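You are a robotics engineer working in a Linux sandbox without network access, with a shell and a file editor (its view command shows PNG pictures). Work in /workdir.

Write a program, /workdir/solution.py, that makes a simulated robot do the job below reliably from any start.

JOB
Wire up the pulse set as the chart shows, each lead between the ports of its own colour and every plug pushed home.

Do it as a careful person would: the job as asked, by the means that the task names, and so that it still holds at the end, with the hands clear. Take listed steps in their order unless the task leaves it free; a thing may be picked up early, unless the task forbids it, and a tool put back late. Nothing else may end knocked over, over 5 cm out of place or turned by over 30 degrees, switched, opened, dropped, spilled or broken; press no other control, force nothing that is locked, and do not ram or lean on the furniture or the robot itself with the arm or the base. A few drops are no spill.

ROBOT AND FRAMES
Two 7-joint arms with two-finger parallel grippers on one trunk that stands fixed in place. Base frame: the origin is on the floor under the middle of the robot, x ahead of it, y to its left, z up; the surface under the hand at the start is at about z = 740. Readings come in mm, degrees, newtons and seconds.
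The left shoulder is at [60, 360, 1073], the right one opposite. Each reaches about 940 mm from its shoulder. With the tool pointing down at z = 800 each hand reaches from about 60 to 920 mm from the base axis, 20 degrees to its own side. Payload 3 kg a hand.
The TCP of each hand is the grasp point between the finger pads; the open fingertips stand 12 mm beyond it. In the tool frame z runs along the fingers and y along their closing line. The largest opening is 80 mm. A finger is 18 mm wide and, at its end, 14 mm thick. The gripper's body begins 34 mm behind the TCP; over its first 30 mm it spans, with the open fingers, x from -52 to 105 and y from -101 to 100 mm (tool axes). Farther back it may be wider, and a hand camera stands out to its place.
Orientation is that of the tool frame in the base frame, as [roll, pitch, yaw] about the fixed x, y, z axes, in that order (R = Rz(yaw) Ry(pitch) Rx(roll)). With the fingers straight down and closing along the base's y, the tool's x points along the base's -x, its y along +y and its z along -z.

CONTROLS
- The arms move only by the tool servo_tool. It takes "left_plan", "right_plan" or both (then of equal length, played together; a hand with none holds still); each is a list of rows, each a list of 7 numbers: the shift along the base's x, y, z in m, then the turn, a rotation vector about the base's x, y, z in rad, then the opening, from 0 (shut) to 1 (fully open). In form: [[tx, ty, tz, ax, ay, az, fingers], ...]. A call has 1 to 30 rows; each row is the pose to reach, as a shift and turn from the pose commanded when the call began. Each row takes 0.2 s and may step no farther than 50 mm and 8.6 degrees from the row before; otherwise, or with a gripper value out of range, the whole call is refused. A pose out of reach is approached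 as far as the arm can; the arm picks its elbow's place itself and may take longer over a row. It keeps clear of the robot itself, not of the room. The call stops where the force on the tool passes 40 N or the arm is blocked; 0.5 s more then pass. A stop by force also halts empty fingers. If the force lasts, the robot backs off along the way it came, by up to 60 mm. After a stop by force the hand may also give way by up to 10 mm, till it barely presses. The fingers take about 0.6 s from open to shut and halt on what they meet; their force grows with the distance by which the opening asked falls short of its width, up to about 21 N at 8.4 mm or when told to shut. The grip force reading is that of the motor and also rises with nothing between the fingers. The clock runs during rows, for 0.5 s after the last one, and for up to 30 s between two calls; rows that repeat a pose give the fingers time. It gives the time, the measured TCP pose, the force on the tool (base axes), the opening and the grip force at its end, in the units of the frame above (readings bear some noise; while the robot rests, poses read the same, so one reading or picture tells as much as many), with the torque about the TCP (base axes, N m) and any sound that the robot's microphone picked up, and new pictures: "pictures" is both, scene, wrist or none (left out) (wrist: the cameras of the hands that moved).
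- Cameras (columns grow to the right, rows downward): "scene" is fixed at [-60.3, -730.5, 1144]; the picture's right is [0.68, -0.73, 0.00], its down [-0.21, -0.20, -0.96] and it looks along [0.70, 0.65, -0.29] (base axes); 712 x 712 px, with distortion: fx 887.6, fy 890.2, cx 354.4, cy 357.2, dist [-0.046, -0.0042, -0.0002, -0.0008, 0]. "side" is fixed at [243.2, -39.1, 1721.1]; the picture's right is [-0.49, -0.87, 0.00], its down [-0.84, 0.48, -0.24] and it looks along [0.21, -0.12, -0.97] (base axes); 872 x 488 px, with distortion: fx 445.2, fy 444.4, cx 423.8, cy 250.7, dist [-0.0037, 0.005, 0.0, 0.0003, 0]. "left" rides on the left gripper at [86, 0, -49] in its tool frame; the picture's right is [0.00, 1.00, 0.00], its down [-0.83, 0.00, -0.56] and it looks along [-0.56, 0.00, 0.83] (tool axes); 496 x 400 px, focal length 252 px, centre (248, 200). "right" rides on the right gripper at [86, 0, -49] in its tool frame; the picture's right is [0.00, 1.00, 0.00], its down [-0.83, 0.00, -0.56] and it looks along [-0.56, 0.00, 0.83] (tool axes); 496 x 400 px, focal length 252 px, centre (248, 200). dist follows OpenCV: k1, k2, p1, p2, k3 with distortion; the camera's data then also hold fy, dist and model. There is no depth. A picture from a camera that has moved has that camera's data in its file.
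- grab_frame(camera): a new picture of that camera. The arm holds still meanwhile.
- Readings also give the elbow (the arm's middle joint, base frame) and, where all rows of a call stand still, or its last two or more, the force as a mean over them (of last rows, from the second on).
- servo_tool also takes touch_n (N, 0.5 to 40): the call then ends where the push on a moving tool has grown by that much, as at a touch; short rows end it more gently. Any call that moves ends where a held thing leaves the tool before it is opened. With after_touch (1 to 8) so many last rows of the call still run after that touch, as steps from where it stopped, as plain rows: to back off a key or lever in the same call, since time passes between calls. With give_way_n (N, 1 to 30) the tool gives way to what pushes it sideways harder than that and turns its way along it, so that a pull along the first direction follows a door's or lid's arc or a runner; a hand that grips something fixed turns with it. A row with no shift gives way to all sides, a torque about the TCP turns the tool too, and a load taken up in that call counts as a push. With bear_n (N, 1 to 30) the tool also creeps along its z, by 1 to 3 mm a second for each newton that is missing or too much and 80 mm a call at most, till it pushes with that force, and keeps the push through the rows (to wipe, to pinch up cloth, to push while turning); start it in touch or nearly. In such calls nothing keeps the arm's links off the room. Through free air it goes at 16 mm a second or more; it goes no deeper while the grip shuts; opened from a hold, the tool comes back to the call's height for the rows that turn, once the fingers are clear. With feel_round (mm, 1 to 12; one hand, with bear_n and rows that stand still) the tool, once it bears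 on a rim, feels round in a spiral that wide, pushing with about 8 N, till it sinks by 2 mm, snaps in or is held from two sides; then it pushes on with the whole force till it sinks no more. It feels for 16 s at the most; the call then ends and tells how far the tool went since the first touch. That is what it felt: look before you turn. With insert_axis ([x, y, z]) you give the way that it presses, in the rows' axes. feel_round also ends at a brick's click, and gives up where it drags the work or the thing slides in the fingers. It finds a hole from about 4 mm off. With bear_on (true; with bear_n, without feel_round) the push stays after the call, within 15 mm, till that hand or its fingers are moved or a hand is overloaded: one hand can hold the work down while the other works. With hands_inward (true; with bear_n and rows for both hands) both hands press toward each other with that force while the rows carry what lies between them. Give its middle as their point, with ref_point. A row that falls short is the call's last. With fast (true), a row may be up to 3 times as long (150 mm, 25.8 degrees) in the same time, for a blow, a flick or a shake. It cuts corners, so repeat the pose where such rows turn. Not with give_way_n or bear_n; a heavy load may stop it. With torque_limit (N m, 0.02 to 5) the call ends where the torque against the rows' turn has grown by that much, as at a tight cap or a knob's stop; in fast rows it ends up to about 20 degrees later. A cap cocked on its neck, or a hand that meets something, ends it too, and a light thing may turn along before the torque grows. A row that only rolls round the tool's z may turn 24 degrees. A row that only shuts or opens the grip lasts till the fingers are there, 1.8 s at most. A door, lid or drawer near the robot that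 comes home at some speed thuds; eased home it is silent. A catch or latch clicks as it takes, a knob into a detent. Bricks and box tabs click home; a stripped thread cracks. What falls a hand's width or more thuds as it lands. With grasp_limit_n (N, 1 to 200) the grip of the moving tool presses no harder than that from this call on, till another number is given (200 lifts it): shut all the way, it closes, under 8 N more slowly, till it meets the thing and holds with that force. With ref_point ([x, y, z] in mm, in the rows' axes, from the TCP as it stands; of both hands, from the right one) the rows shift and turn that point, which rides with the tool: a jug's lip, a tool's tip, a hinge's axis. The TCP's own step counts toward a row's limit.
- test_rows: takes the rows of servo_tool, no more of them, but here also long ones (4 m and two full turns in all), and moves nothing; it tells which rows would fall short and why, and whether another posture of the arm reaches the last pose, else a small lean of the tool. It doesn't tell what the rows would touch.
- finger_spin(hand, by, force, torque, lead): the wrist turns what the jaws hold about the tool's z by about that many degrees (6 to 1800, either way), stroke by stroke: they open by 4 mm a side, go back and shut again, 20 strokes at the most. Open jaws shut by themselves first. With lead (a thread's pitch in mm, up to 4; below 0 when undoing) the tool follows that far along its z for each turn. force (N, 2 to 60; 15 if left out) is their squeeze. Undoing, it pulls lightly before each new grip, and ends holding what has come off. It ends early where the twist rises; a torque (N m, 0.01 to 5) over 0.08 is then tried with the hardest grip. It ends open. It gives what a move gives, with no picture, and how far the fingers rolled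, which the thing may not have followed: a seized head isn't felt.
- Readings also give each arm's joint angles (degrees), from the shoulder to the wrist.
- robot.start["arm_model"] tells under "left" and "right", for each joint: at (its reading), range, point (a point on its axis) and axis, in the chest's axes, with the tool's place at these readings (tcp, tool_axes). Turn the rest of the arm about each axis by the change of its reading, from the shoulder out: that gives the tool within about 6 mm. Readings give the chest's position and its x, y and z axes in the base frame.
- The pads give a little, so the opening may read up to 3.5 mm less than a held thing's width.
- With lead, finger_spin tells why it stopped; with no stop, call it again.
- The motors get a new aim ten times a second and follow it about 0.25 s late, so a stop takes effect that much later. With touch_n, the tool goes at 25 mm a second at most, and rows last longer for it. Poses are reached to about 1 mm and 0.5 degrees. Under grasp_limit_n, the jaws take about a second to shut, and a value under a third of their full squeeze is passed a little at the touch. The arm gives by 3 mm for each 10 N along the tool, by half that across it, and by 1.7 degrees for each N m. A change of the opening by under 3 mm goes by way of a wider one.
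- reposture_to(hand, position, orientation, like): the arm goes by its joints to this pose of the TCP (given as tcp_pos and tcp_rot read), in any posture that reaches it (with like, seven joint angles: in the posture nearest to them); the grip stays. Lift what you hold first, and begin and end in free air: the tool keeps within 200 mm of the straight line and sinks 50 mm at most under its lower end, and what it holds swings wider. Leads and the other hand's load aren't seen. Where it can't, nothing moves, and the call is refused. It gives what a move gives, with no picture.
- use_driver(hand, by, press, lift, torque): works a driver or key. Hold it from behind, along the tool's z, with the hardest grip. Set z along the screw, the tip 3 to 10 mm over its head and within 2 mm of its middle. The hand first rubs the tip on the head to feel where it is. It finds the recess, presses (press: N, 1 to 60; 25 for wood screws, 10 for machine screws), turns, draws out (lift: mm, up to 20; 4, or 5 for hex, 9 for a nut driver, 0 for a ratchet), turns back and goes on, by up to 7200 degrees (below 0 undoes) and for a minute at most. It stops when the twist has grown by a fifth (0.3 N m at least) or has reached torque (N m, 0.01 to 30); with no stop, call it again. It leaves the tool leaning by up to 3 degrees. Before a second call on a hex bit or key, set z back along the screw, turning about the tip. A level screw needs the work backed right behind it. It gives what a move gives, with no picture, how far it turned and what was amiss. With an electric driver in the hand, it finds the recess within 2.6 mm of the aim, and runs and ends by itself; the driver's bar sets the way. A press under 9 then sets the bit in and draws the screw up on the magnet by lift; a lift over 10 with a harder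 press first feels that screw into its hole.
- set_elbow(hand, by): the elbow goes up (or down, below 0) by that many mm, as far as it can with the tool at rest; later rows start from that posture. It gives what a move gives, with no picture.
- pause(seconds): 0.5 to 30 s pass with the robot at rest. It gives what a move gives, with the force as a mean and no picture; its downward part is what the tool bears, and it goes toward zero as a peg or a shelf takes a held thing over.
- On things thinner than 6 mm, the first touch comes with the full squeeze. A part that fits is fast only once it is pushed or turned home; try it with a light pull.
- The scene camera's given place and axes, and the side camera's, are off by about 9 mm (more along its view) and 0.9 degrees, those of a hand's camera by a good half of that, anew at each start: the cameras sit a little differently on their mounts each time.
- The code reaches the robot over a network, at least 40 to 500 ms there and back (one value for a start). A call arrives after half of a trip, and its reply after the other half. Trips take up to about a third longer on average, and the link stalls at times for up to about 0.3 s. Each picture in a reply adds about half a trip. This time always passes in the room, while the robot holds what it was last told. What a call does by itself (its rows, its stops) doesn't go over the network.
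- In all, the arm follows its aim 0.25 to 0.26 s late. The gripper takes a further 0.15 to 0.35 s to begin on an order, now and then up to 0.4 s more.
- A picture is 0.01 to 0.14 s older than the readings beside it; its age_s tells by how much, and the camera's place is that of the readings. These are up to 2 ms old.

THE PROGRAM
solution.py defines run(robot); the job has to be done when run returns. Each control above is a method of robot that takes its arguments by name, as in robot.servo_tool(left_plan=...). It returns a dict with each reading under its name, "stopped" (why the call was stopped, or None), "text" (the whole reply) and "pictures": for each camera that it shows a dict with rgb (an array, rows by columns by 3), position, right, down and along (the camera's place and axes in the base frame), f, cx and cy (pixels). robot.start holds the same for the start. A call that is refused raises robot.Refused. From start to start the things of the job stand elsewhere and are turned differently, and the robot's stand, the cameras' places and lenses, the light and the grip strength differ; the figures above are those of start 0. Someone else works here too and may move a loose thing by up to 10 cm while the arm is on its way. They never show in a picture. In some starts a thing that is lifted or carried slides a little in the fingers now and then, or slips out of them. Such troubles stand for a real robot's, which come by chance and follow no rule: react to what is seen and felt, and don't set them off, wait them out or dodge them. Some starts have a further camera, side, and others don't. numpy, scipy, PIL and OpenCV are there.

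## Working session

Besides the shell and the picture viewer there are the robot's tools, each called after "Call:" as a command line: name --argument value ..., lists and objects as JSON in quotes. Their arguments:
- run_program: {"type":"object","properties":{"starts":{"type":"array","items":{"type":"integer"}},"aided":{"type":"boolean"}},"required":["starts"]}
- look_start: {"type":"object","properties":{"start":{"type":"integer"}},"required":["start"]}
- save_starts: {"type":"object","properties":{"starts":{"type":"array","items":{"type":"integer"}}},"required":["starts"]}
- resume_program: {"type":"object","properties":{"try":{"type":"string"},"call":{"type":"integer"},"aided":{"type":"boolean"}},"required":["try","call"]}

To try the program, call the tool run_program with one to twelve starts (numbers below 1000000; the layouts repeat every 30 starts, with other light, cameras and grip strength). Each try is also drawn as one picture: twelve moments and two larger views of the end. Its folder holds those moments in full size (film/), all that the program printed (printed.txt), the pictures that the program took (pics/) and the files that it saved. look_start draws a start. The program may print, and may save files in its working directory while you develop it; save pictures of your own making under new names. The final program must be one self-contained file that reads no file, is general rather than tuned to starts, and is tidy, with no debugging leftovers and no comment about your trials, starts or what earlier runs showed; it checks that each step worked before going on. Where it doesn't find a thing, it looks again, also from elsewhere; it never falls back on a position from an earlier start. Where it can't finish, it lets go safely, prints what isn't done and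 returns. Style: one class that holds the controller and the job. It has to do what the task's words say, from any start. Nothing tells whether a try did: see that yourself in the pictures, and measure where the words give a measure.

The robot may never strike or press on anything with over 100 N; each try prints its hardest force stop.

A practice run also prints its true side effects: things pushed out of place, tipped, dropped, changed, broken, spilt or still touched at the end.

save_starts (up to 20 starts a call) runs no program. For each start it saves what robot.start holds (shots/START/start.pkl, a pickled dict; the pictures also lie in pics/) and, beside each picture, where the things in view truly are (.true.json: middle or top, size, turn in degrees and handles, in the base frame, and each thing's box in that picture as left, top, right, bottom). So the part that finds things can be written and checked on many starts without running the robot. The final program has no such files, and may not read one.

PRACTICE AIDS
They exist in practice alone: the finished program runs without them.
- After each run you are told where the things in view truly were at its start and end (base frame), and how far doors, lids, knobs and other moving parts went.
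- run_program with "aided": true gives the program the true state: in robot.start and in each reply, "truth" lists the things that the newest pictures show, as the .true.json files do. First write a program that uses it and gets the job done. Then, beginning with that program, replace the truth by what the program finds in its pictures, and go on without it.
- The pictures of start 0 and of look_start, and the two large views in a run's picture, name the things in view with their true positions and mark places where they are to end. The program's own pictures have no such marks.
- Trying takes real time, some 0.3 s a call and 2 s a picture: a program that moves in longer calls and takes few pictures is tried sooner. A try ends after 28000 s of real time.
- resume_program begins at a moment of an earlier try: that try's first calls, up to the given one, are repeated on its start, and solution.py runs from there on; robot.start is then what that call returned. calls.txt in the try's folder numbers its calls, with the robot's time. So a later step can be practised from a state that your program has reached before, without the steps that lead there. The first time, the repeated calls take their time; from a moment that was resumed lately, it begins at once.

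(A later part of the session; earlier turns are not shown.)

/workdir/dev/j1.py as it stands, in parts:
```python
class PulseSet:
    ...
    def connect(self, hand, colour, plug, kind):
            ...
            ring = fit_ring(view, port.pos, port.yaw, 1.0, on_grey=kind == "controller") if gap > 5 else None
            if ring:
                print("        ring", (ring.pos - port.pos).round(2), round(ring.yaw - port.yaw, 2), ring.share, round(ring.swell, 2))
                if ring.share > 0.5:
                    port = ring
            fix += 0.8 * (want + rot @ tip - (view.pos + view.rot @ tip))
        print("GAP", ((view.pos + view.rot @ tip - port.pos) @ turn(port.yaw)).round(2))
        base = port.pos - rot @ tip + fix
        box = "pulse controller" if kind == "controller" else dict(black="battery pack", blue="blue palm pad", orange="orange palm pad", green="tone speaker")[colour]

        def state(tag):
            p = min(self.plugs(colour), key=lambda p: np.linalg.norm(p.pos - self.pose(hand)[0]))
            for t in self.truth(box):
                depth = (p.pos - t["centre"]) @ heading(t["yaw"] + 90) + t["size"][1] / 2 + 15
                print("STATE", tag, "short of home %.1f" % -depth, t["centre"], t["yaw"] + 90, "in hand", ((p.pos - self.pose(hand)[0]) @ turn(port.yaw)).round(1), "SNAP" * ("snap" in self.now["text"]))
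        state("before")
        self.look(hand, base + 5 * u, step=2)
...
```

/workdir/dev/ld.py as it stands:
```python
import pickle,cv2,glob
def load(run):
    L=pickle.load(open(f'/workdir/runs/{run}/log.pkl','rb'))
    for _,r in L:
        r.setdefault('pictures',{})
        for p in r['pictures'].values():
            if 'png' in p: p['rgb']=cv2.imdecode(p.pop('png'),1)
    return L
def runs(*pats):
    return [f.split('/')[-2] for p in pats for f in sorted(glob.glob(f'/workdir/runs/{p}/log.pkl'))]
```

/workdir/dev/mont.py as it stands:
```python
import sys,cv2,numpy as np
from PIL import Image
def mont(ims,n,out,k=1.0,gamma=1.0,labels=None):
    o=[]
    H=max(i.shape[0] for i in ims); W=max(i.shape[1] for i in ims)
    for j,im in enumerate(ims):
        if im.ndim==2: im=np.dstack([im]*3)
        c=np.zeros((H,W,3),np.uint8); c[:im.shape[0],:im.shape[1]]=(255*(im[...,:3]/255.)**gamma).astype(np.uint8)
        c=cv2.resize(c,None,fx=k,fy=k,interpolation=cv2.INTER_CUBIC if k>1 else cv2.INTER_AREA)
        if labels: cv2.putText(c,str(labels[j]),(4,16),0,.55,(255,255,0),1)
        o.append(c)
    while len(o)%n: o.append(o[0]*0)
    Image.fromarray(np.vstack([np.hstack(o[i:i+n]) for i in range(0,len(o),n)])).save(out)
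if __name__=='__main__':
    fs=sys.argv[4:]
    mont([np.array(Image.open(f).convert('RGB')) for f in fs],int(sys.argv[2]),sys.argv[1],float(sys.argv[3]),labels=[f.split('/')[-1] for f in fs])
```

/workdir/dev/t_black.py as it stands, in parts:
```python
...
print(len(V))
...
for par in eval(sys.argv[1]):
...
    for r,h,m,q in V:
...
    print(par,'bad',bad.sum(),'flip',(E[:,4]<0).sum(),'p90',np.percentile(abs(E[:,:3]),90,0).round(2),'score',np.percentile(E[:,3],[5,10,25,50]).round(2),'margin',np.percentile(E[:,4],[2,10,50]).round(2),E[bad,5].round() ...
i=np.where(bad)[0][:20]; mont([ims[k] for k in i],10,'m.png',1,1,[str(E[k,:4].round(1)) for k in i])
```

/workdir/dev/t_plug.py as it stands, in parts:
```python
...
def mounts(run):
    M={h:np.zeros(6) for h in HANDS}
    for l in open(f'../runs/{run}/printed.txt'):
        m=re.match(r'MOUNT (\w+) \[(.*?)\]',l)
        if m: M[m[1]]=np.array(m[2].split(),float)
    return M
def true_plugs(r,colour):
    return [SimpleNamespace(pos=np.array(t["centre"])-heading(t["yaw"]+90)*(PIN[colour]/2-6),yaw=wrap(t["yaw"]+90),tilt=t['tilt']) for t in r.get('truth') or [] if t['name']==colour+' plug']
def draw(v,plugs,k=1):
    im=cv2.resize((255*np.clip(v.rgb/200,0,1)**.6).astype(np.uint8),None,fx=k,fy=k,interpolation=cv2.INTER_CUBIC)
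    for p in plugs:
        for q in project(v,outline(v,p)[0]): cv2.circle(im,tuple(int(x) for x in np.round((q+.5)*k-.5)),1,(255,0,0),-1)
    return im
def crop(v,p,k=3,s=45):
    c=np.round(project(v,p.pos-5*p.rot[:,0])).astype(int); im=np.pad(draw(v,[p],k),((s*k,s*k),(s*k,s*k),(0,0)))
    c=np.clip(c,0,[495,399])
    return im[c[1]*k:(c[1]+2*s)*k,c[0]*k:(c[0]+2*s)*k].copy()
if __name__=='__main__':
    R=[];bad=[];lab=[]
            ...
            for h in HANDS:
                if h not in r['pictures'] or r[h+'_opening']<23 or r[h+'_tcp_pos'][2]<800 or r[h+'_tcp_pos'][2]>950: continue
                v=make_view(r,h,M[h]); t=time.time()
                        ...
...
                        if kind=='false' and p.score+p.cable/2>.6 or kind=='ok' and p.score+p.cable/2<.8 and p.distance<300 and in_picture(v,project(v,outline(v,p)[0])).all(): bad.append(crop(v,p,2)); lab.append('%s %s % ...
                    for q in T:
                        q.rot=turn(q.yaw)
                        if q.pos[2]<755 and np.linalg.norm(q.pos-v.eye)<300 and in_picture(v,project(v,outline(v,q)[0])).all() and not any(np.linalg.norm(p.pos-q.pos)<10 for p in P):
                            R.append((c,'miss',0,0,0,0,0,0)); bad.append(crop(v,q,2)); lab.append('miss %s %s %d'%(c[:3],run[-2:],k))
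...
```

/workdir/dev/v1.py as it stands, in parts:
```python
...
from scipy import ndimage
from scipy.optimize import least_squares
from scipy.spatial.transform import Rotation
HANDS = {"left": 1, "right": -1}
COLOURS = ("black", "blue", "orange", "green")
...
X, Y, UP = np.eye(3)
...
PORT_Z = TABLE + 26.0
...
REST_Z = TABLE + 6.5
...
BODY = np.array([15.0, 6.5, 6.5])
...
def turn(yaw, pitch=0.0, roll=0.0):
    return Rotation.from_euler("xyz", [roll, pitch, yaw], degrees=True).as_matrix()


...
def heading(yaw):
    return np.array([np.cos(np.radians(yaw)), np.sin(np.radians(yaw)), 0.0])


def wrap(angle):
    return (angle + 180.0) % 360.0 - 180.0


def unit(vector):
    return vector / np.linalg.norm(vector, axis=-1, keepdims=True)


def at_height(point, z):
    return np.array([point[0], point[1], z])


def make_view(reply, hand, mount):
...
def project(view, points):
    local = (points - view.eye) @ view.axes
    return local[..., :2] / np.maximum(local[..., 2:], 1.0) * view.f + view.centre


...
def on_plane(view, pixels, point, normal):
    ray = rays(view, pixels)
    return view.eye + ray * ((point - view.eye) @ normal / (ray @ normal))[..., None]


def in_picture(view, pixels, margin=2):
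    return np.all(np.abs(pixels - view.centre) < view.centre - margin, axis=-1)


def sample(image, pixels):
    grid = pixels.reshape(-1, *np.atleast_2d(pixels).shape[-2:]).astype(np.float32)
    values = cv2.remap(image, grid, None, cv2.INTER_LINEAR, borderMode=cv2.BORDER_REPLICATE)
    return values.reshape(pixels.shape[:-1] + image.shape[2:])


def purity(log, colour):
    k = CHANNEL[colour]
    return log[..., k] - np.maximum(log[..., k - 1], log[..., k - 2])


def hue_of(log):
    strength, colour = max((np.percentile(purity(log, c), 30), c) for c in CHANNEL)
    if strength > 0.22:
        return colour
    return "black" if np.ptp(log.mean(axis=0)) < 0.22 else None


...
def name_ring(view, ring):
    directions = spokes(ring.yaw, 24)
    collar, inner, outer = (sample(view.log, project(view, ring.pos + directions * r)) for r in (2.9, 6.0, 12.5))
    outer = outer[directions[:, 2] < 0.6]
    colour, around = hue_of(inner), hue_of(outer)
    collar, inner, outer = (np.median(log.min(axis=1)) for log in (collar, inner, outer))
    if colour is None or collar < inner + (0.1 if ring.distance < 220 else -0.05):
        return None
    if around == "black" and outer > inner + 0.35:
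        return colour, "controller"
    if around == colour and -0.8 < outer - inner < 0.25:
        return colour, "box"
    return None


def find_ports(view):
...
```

View /workdir/dev/m.png

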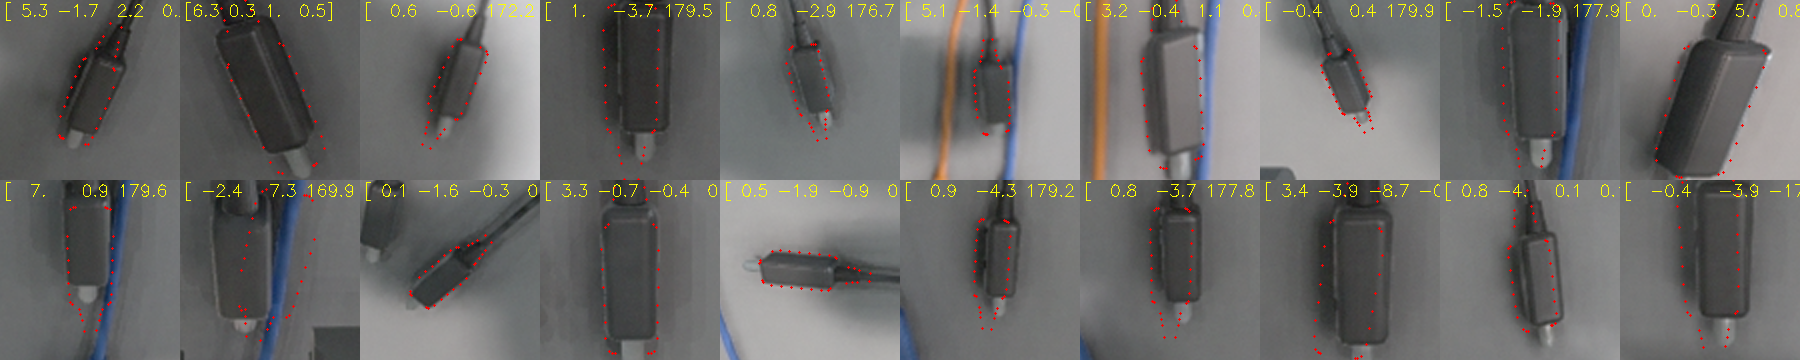

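```bash
cd /workdir/dev; cat > v2.py <<'E'


EDGE = 2.4
CORNERS = (np.indices((2, 2, 2)).reshape(3, -1).T * 2 - 1) * (BODY - EDGE)
TAIL = ((-21.0, 3.7), (-23.5, 3.3), (-26.0, 2.9), (-31.0, 2.0))
FINGER_ROW = 272
PAR = dict(gain=1.5, rim=25, share=0.5, gap=1.5, off=0.3, hp=2.5)


def ink_of(view, colour):
    if colour not in view.inks:
        log = cv2.GaussianBlur(view.log, (0, 0), 0.7)
        ink = -3 * log.max(axis=2) if colour == "black" else 2.5 * purity(log, colour)
        down, right = np.gradient(ink - cv2.GaussianBlur(ink, (0, 0), PAR["hp"]))
        grain = cv2.GaussianBlur(np.dstack([right * right, right * down, down * down]), (0, 0), 1.0)
        view.inks[colour] = ink, grain
    return view.inks[colour]


def outline(view, plug):
    eye = (view.eye - plug.pos) @ plug.rot
    sight = unit(-eye)
    across = unit(np.cross(sight, X))
    ahead = np.cross(across, sight)
    spread = (CORNERS - eye) / ((CORNERS - eye) @ sight)[:, None]
    marks = []
    for side in (-1, 1):
        for part, angle in (("nose", 2), ("nose", 10), ("nose", 40), ("shoulder", 125), ("shoulder", 145)):
            normal = ahead * np.cos(np.radians(angle)) + side * across * np.sin(np.radians(angle))
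            marks.append((part, CORNERS[np.argmax(spread @ normal)] + EDGE * normal, normal))
        normals = side * unit(np.cross(CORNERS - eye, X))
        k = np.argmin(normals @ sight)
        for x in np.linspace(-11, 11, 6):
            marks.append((f"side{side}", np.r_[x, CORNERS[k, 1:]] + EDGE * normals[k], normals[k]))
        marks += [(f"tail{side}", x * X + radius * side * across, side * across) for x, radius in TAIL]
    parts, points, normals = map(np.array, zip(*marks))
    return plug.pos + points @ plug.rot.T, normals @ plug.rot.T, parts


def likeness(view, plug, slides=np.zeros(2)):
    ink, grain = ink_of(view, plug.colour)
    points, normals, parts = outline(view, plug)
    off = PAR["off"] * (plug.colour == "black")
    inner, rim, outer = (project(view, points + normals * (gap - off)) for gap in (-PAR["gap"], 0, PAR["gap"]))
    step = sample(ink, inner + slides) - sample(ink, outer + slides)
    a, b = unit(outer - inner).T
    weave = sample(grain, rim + slides)
    across, along = (np.sqrt(np.abs((weave * np.c_[p * p, 2 * p * q, q * q]).sum(axis=-1))) for p, q in ((a, b), (-b, a)))
    soft = lambda x: x / np.sqrt(1 + x * x)
    marks = ((1 - PAR["share"]) * soft(step) + PAR["share"] * soft(PAR["rim"] * (across - along))) * in_picture(view, rim + slides)
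    each = np.sort([marks[..., parts == part].mean(axis=-1) for part in set(parts)], axis=0)
    return (each.mean(axis=0) + each[:3].mean(axis=0)) / 2


def blobs(view, ink):
    span = np.arange(-330, 330, 1.5)
    middle = on_plane(view, view.centre, REST_Z * UP, UP)
    table = middle + span[:, None, None] * X + span[:, None] * Y
    pixels = project(view, table)
    flat = sample(ink, pixels)
    thick, wide = (cv2.morphologyEx(flat, cv2.MORPH_OPEN, cv2.getStructuringElement(cv2.MORPH_ELLIPSE, (n, n)))
                   for n in (7, 19))
    lumps = cv2.GaussianBlur(thick - wide, (0, 0), 4) * in_picture(view, pixels) * (pixels[..., 1] < FINGER_ROW)
    peaks = np.argwhere((lumps > 0.15) & (lumps == ndimage.maximum_filter(lumps, 9)))
    return [table[p] for p in sorted(map(tuple, peaks), key=lambda p: -lumps[p])[:20]]


def make_plug(colour, pos, yaw, score=0.0):
    return SimpleNamespace(colour=colour, pos=pos, yaw=wrap(yaw), rot=turn(yaw), score=score)


def match_plug(view, plug, reach=12.0, swing=180.0):
    for reach, pace, swing, notch in ((reach, 1.0, swing, 6.0), (2.0, 0.25, 5.0, 1.0)):
        span = np.arange(-reach, reach + 0.01, pace)
        shifts = (span[:, None, None] * X + span[:, None] * Y).reshape(-1, 3)
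        slides = (project(view, plug.pos + shifts) - project(view, plug.pos))[:, None]
        tries = []
        for yaw in plug.yaw + np.arange(-swing, swing + 0.01, notch):
            scores = likeness(view, make_plug(plug.colour, plug.pos, yaw), slides)
            tries.append(make_plug(plug.colour, plug.pos + shifts[scores.argmax()], yaw, scores.max()))
        plug = max(tries, key=lambda p: p.score)
    return plug
E
sed -i 's/hand=hand, rgb=rgb,/hand=hand, inks={}, rgb=rgb,/' v1.py
python3 - <<'E'
s=open('t_black.py').read()
a=s.index("def variant")
s=s[:a]+'''base=dict(T.PAR)
for par in eval(sys.argv[1]):
    T.PAR.update(base); T.PAR.update(par); rng=np.random.default_rng(0); E=[]; ims=[]
    for r,h,m,q in V:
        v=make_view(r,h,m); sp=at_height(q.pos+rng.uniform(-3,3,3),REST_Z); y=q.yaw+rng.uniform(-3,3)
        p,pf=(T.match_plug(v,make_plug('black',sp,y+f),8,12) for f in (0,180)); e=(p.pos-q.pos)@q.rot
        E.append((e[0]+.8,e[1],wrap(p.yaw-q.yaw),p.score,p.score-pf.score,np.degrees(np.arccos(unit(v.eye-q.pos)[2])))); ims.append(crop(v,p,2))
    E=np.array(E); bad=(abs(E[:,:3])>[3,1.5,4]).any(1)|(E[:,4]<0)
    print(par,'bad',bad.sum(),'flip',(E[:,4]<0).sum(),'p90',np.percentile(abs(E[:,:3]),90,0).round(2),'score',np.percentile(E[:,3],[5,10,25,50]).round(2),'margin',np.percentile(E[:,4],[2,10,50]).round(2),E[bad,5].round())
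i=np.where(bad)[0][:20]; mont([ims[k] for k in i],10,'m.png',1,1,[str(E[k,:4].round(1)) for k in i])
'''
open('t_black.py','w').write(s)
E
export OMP_NUM_THREADS=1; time python3 t_black.py '[dict(share=0),dict(share=1),dict(share=.7),dict(rim=12),dict(rim=12,share=.7),dict(hp=1.5),{}]' '007_*'
```

```text
121
{'share': 0} bad 28 flip 1 p90 [2.14 2.23 3.83] score [0.64 0.67 0.77 0.9 ] margin [0.04 0.12 0.23] [27. 13. 16. 17. 39. 45. 55. 26. 34. 20. 40. 19. 36. 46. 25. 38. 39. 56.
 18. 23. 28. 41. 14. 19. 36. 14. 22. 37.]
{'share': 1} bad 42 flip 4 p90 [1.83 1.74 6.57] score [0.81 0.84 0.92 0.97] margin [-0.02  0.14  0.35] [44. 42. 42. 29. 46. 16. 35. 45. 33. 46. 34. 47. 33. 47. 41. 48. 33. 47.
 36. 17. 26. 34. 20. 46. 50. 40. 33. 37. 38. 54. 39. 56. 43. 36. 28. 43.
 44. 50. 49. 49. 48. 37.]
{'share': 0.7} bad 22 flip 1 p90 [1.72 1.58 4.85] score [0.7  0.79 0.84 0.92] margin [0.06 0.2  0.37] [44. 42. 29. 16. 35. 34. 33. 33. 36. 26. 34. 20. 40. 33. 38. 54. 39. 56.
 18. 36. 49. 49.]
{'rim': 12} bad 20 flip 0 p90 [1.66 1.42 4.14] score [0.65 0.69 0.75 0.86] margin [0.09 0.19 0.37] [42. 16. 35. 56. 34. 47. 36. 26. 34. 20. 40. 33. 47. 38. 56. 18. 36. 22.
 49. 42.]
{'rim': 12, 'share': 0.7} bad 21 flip 1 p90 [1.79 1.36 4.46] score [0.66 0.72 0.78 0.87] margin [0.07 0.2  0.38] [44. 42. 16. 35. 34. 33. 33. 47. 36. 26. 34. 20. 40. 33. 38. 54. 39. 56.
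 18. 36. 14.]
{'hp': 1.5} bad 18 flip 0 p90 [1.79 1.42 3.7 ] score [0.69 0.71 0.79 0.88] margin [0.1  0.2  0.37] [44. 42. 16. 34. 33. 36. 45. 26. 34. 40. 33. 47. 38. 39. 56. 18. 22. 49.]
{} bad 20 flip 0 p90 [1.74 1.46 3.97] score [0.67 0.73 0.8  0.89] margin [0.09 0.18 0.37] [13. 42. 16. 35. 34. 36. 45. 26. 34. 40. 36. 33. 47. 38. 39. 56. 18. 36.
 49. 42.]
real	1m11.474s
user	1m11.062s
sys	0m0.248s
```

View /workdir/dev/m.png

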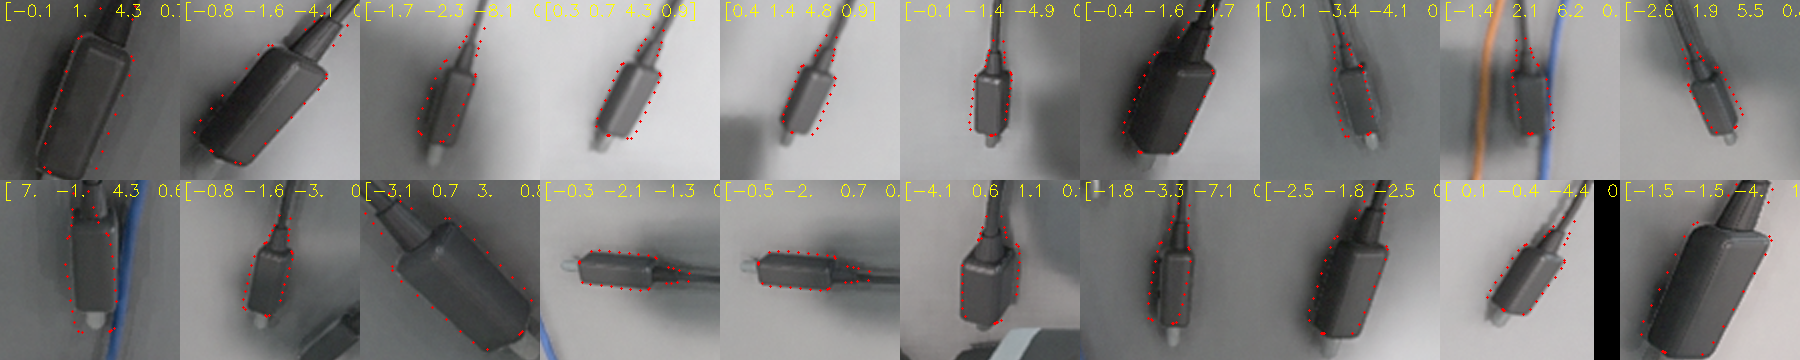

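```bash
cd /workdir/dev; python3 - <<'E'
s=open('v2.py').read()
s=s.replace("PAR = dict(gain=1.5, rim=25, share=0.5, gap=1.5, off=0.3, hp=2.5)","PAR = dict(rim=20, share=0.5, gap=1.5, off=0.3, hp=1.5, fine=4, coarse=1.5)")
s=s.replace("def likeness(view, plug, slides=np.zeros(2)):","def likeness(view, plug, slides=np.zeros(2), enough=None):\n    enough = enough or PAR['coarse']")
s=s.replace("x / np.sqrt(1 + x * x)","x / np.hypot(enough, x)")
a=s.index("def match_plug")
s=s[:a]+'''def match_plug(views, plug, reach=10.0, swing=180.0):
    span = np.arange(-reach, reach + 0.01, 1.25)
    shifts = (span[:, None, None] * X + span[:, None] * Y).reshape(-1, 3)
    slides = [(project(view, plug.pos + shifts) - project(view, plug.pos))[:, None] for view in views]
    tries = []
    for yaw in plug.yaw + np.arange(-swing, swing + 0.01, 7.5):
        scores = np.mean([likeness(view, make_plug(plug.colour, plug.pos, yaw), slide)
                          for view, slide in zip(views, slides)], axis=0)
        tries.append(make_plug(plug.colour, plug.pos + shifts[scores.argmax()], yaw, scores.max()))
    return max(tries, key=lambda p: p.score)


def refine_plug(views, plug, free=(0, 1, 5)):
    def moved(values):
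        change = np.zeros(6)
        change[list(free)] = values
        return SimpleNamespace(colour=plug.colour, pos=plug.pos + plug.rot @ change[:3], yaw=plug.yaw + 3 * change[5],
                               rot=plug.rot @ turn(*3 * change[:2:-1]))

    fit = minimize(lambda values: -sum(likeness(view, moved(values), enough=PAR["fine"]) for view in views),
                   np.zeros(len(free)), method="Nelder-Mead",
                   options={"initial_simplex": np.eye(len(free) + 1, len(free)), "xatol": 0.05, "fatol": 0.01})
    best = moved(fit.x)
    best.score = np.mean([likeness(view, best) for view in views])
    return best


def cable_behind(view, plug):
    back = np.arange(4.0, 30.0, 3.0)[:, None]
    bends = np.linspace(-0.7, 0.7, 41)[:, None, None]
    paths = plug.pos + (-(27 + back) * X + bends * back * (0.4 + back / 40) * Y) @ plug.rot.T
    left, middle, right = (sample(ink_of(view, plug.colour)[0], project(view, paths + gap * plug.rot[:, 1]))
                           for gap in (-3.5, 0, 3.5))
    return np.tanh(np.maximum(middle - np.maximum(left, right), 0)).mean(axis=1).max()


def find_plugs(view, colour):
    found = []
    for spot in blobs(view, ink_of(view, colour)[0]):
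        if hue_of(sample(view.log, project(view, spot + 2 * np.sign(CORNERS)))) != colour:
            continue
        plug = match_plug([view], make_plug(colour, spot, 0))
        if plug.score > 0.25:
            plug = refine_plug([view], plug)
            plug.cable = cable_behind(view, plug)
            if hue_of(sample(view.log, project(view, plug.pos + 0.8 * CORNERS @ plug.rot.T))) == colour:
                found.append(plug)
    return [plug for plug in found
            if not any(other.score > plug.score and np.linalg.norm(plug.pos - other.pos) < 12 for other in found)]
'''
open('v2.py','w').write(s)
s=open('v1.py').read().replace("import least_squares","import least_squares, minimize"); open('v1.py','w').write(s)
s=open('t_black.py').read().replace("T.match_plug(v,make_plug('black',sp,y+f),8,12)","T.refine_plug([v],T.match_plug([v],make_plug('black',sp,y+f),7.5,15))"); open('t_black.py','w').write(s)
s=open('t_plug.py').read().replace("kind=='false' and p.score+p.cable/2>.6 or kind=='ok' and p.score+p.cable/2<.8","kind=='false' and p.score+p.cable/4>.68 or kind=='ok' and p.score+p.cable/4<.72").replace("in_picture(v,project(v,outline(v,q)[0])).all() and","in_picture(v,project(v,outline(v,q)[0])).all() and project(v,q.pos)[1]<265 and"); open('t_plug.py','w').write(s)
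E
export OMP_NUM_THREADS=1; python3 t_black.py '[dict(fine=8),dict(fine=8,off=.6),dict(fine=8,gap=1),dict(coarse=2.5),{}]' '007_*' & python3 t_plug.py '007_*'; wait
```

```text
121
{'fine': 8} bad 7 flip 0 p90 [1.36 0.98 2.28] score [0.56 0.61 0.68 0.78] margin [0.1  0.2  0.35] [16. 26. 34. 33. 38. 56. 18.]
{'fine': 8, 'off': 0.6} bad 6 flip 0 p90 [1.56 1.07 2.47] score [0.54 0.58 0.67 0.76] margin [0.11 0.15 0.35] [34. 40. 33. 38. 56. 18.]
{'fine': 8, 'gap': 1} bad 4 flip 0 p90 [1.3  0.87 1.49] score [0.52 0.59 0.68 0.75] margin [0.09 0.2  0.36] [34. 33. 38. 56.]
{'coarse': 2.5} bad 5 flip 0 p90 [1.5  1.08 2.62] score [0.46 0.51 0.58 0.66] margin [0.1  0.19 0.32] [26. 34. 38. 56. 22.]
{} bad 7 flip 0 p90 [1.44 1.09 2.69] score [0.58 0.62 0.69 0.78] margin [0.1  0.19 0.35] [16. 34. 40. 38. 56. 18. 22.]Traceback (most recent call last):
  File "/workdir/dev/t_plug.py", line 38, in <module>
    R.append((c,kind,p.score,p.cable,p.distance,*((p.pos-q.pos)@turn(q.yaw))[:2],wrap(p.yaw-q.yaw)))
                                     ^^^^^^^^^^
AttributeError: 'types.SimpleNamespace' object has no attribute 'distance'
```

```bash
cd /workdir/dev; sed -i 's/PAR = dict(.*/PAR = dict(rim=20, share=0.5, gap=1.1, off=0.3, hp=1.5, fine=8, coarse=2.0)/' v2.py; sed -i 's/            plug.cable = cable_behind(view, plug)/&\n            plug.distance = np.linalg.norm(plug.pos - view.eye)/' v2.py; sed -i 's/cable\/4>.68/cable\/4>.62/; s/cable\/4<.72/cable\/4<.68/' t_plug.py;  export OMP_NUM_THREADS=1; time python3 t_plug.py '007_*'
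```

```text
007_start0 3.124274492263794
007_start3 1.7800517082214355
007_start4 1.54152250289917
007_start7 3.136057138442993
black ok 108 score [0.46 0.7  0.84] cable [0.7  0.96 1.  ] err [-0.6 -0.  -0.3] [1.8 0.9 1.9]
black up 6 score [0.37 0.41 0.59] cable [0.24 0.53 1.  ]
black false 311 score [0.25 0.3  0.5 ] cable [0.03 0.34 0.97]
blue ok 82 score [0.42 0.48 0.56] cable [0.78 0.87 0.92] err [-0.7  0.2  0.3] [1.7 0.7 1.2]
blue false 8 score [0.27 0.32 0.34] cable [0.04 0.23 0.31]
orange ok 76 score [0.31 0.42 0.52] cable [0.66 0.83 0.92] err [-0.5  0.3  0.2] [2.2 1.  1.6]
orange up 5 score [0.28 0.31 0.4 ] cable [0.75 0.78 0.88]
orange false 3 score [0.26 0.28 0.28] cable [0.08 0.08 0.19]
orange miss 1 score [0. 0. 0.] cable [0. 0. 0.]
green ok 56 score [0.35 0.46 0.53] cable [0.7  0.87 0.95] err [-0.9  0.1  0.2] [2.1 0.7 1.4]
green up 13 score [0.26 0.37 0.43] cable [0.72 0.83 0.94]
green false 10 score [0.24 0.3  0.42] cable [0.14 0.41 0.67]
132
real	7m33.303s
user	7m32.192s
sys	0m0.961s
```

View /workdir/dev/m.png

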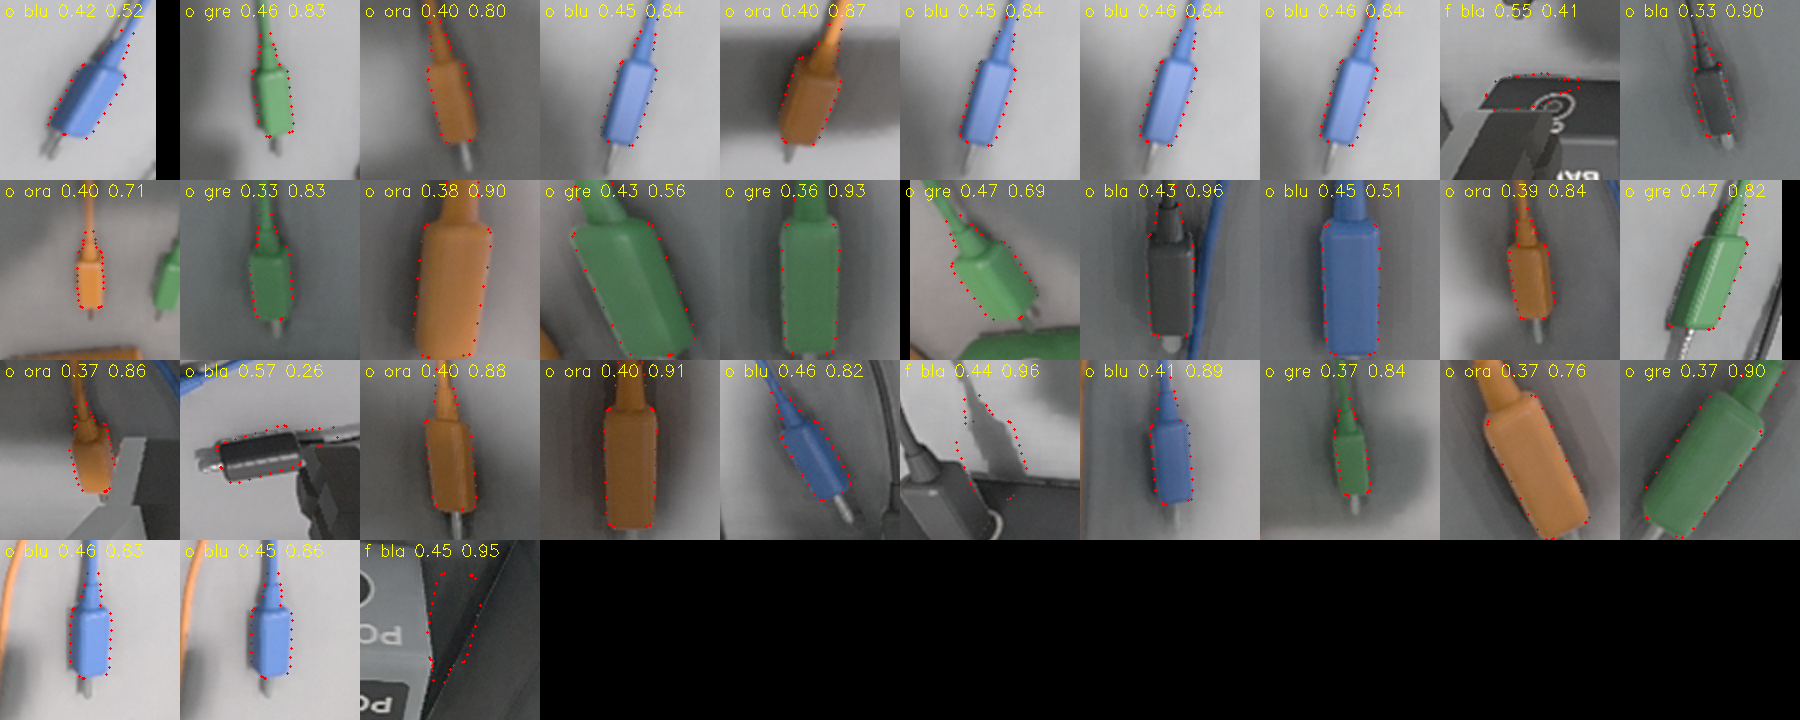

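```bash
cd /workdir/dev; sed -i 's/else 2.5 \* purity/else 5 * purity/' v2.py; cat > t_port.py <<'E'
from t_plug import *
BOX={'black':'battery pack','blue':'blue palm pad','orange':'orange palm pad','green':'tone speaker'}
def true_port(truth,name):
    n='pulse controller' if name[1]=='controller' else BOX[name[0]]
    for t in truth or []:
        if t['name']==n:
            yaw=t['yaw']+90; f=np.array(t['centre'])-heading(yaw)*t['size'][1]/2
            if name[1]=='controller': f+=heading(yaw+90)*(69-46*COLOURS.index(name[0]))
            return at_height(f,PORT_Z),yaw
if __name__=='__main__':
    ims=[];lab=[];G=[]
    for run in runs(*sys.argv[1:]):
        L=load(run); M=mounts(run); K={}
        for k,(tag,r) in enumerate(L):
            for t in r.get('truth') or []: K[t['name']]=t
            for h in HANDS:
                if h not in r['pictures'] or not 800<r[h+'_tcp_pos'][2]<950: continue
                v=make_view(r,h,M[h])
                for n,g in find_ports(v).items():
                    t=true_port(K.values(),n)
                    full=any(np.linalg.norm(q.pos-g.pos)<22 for c in COLOURS for q in true_plugs(r,c))
                    if t is None or np.linalg.norm(t[0]-g.pos)>12 or full:
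                        c=np.round(project(v,g.pos)).astype(int); im=np.pad(draw(v,[]),((30,30),(30,30),(0,0)))[c[1]:c[1]+60,c[0]:c[0]+60].copy()
                        ims.append(im); lab.append('%s %s %.2f %d'%(n[0][:3],n[1][0],g.share,g.distance))
                    else: G.append((g.share,g.swell,g.distance,wrap(g.yaw-t[1])))
    G=np.array(G); print(len(G),len(ims),np.percentile(G,[2,10,50,90,98],axis=0).round(2)); mont(ims[:30],10,'m.png',3,1,lab)
E
export OMP_NUM_THREADS=1; time python3 t_port.py '007_*'; python3 -c "
from ld import *
L=load('007_start3')
seen=set()
for k,(t,r) in enumerate(L):
    for key in r:
        if 'allow' in key and k%12==0: print(k,key[:6],r[key],r[key.split()[0]+'_tcp_pos'],r[key.split()[0]+'_tcp_rot'][2],r[key.split()[0]+'_joint angles'][6])
print([k for k in L[0][1]]); print([j['range'] for j in L[0][1]['arm_model']['left']['joints']] if 'joints' in L[0][1]['arm_model']['left'] else L[0][1]['arm_model']['left'])
"; grep -h '   !' ../runs/007_*/printed.txt | cut -c1-260 | sed 's/[0-9]\+/N/g' | sort | uniq -c
```

```text
671 65 [[ 7.4000e-01 -6.1000e-01  1.2864e+02 -2.2300e+00]
 [ 9.2000e-01 -3.9000e-01  1.5356e+02 -1.3000e+00]
 [ 1.0000e+00 -3.0000e-02  2.2686e+02 -0.0000e+00]
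 [ 1.0000e+00  5.0000e-02  3.4580e+02  1.1900e+00]
 [ 1.0000e+00  1.0000e-01  3.9170e+02  2.5400e+00]]
12 right  [110.0, -210.0] [467.5, -280.8, 891.8] -179.8 8.6
24 right  [120.0, -270.0] [698.8, -157.8, 782.4] 168.9 36.4
36 right  [110.0, -260.0] [729.0, -92.9, 774.4] 175.3 33.4
48 right  [140.0, -250.0] [702.3, -197.1, 772.5] -172.6 17.6
60 right  [100.0, -270.0] [522.1, -150.7, 890.6] -180.0 25.8
72 right  [100.0, -260.0] [720.4, -41.5, 776.3] 175.6 38.4
84 right  [100.0, -260.0] [741.7, -44.2, 783.0] 177.9 34.0
96 right  [150.0, -230.0] [727.8, -306.7, 774.6] -170.5 6.0
108 left j [290.0, -100.0] [606.7, -22.1, 815.9] -169.1 47.2
120 left j [260.0, -140.0] [535.5, 67.8, 774.9] 164.2 21.4
132 left j [260.0, -120.0] [726.9, 122.1, 773.6] -177.4 22.6
144 left j [260.0, -100.0] [726.9, -7.9, 820.2] -177.9 32.3
156 left j [280.0, -130.0] [605.7, 233.6, 773.8] -161.6 30.1
168 left j [250.0, -140.0] [668.6, 238.2, 756.5] 176.1 8.2
180 left j [270.0, -110.0] [745.8, 229.1, 773.5] -156.6 31.9
['stopped', 'text', 'time_s', 'left_tcp_pos', 'left_tcp_rot', 'left_wrist_force', 'left_moment', 'left_opening', 'left_gripper_force', 'left_joint angles', 'left_elbow', 'right_tcp_pos', 'right_tcp_rot', 'right_wrist_force', 'right_moment', 'right_opening', 'right_gripper_force', 'right_joint angles', 'right_elbow', 'chest position', 'chest axes', 'truth', 'pictures', 'arm_model']
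{'at': [8.0, 3.72, 5.7, 111.83, -0.41, 64.47, 13.85], 'range': [[-164.0, 164.0], [-99.0, 99.0], [-164.0, 164.0], [6.0, 174.0], [-164.0, 164.0], [-33.0, 179.0], [-209.0, 119.0]], 'point': [[60.0, 360.0, 0.0], [60.0, 360.0, 0.0], [80.3, 357.1, 315.3], [160.3, 337.6, 310.0], [531.4, 246.7, 218.9], [531.4, 246.7, 218.9], [616.8, 225.6, 111.9]], 'axis': [[0.0, 0.0, -1.0], [0.1391, 0.9903, 0.0], [-0.0643, 0.009, -0.9979], [0.2366, 0.9716, -0.0065], [-0.876, 0.2162, 0.4311], [0.2396, 0.9709, 0.0], [0.0001, 0.0, 1.0]], 'slides': [False, False, False, False, False, False, False], 'tcp': [616.8, 225.6, 11.9], 'tool_axes': [[-1.0, 0.0001, 0.0001], [0.0001, 1.0, 0.0], [-0.0001, 0.0, -1.0]]}
      1         ! ["stopped in row N (right hand): the force on the tool changed by as much as was asked; the commanded pose now lies on the row's line, as far along as the tool got"]
     11         ! ['heard: snap']
      8         ! ['left hand out of reach, approached as far as the arm can: row N (row N: the arm is stretched; short by N.N mm and N.N degrees)']
real	6m13.507s
user	6m32.516s
sys	0m21.303s
```

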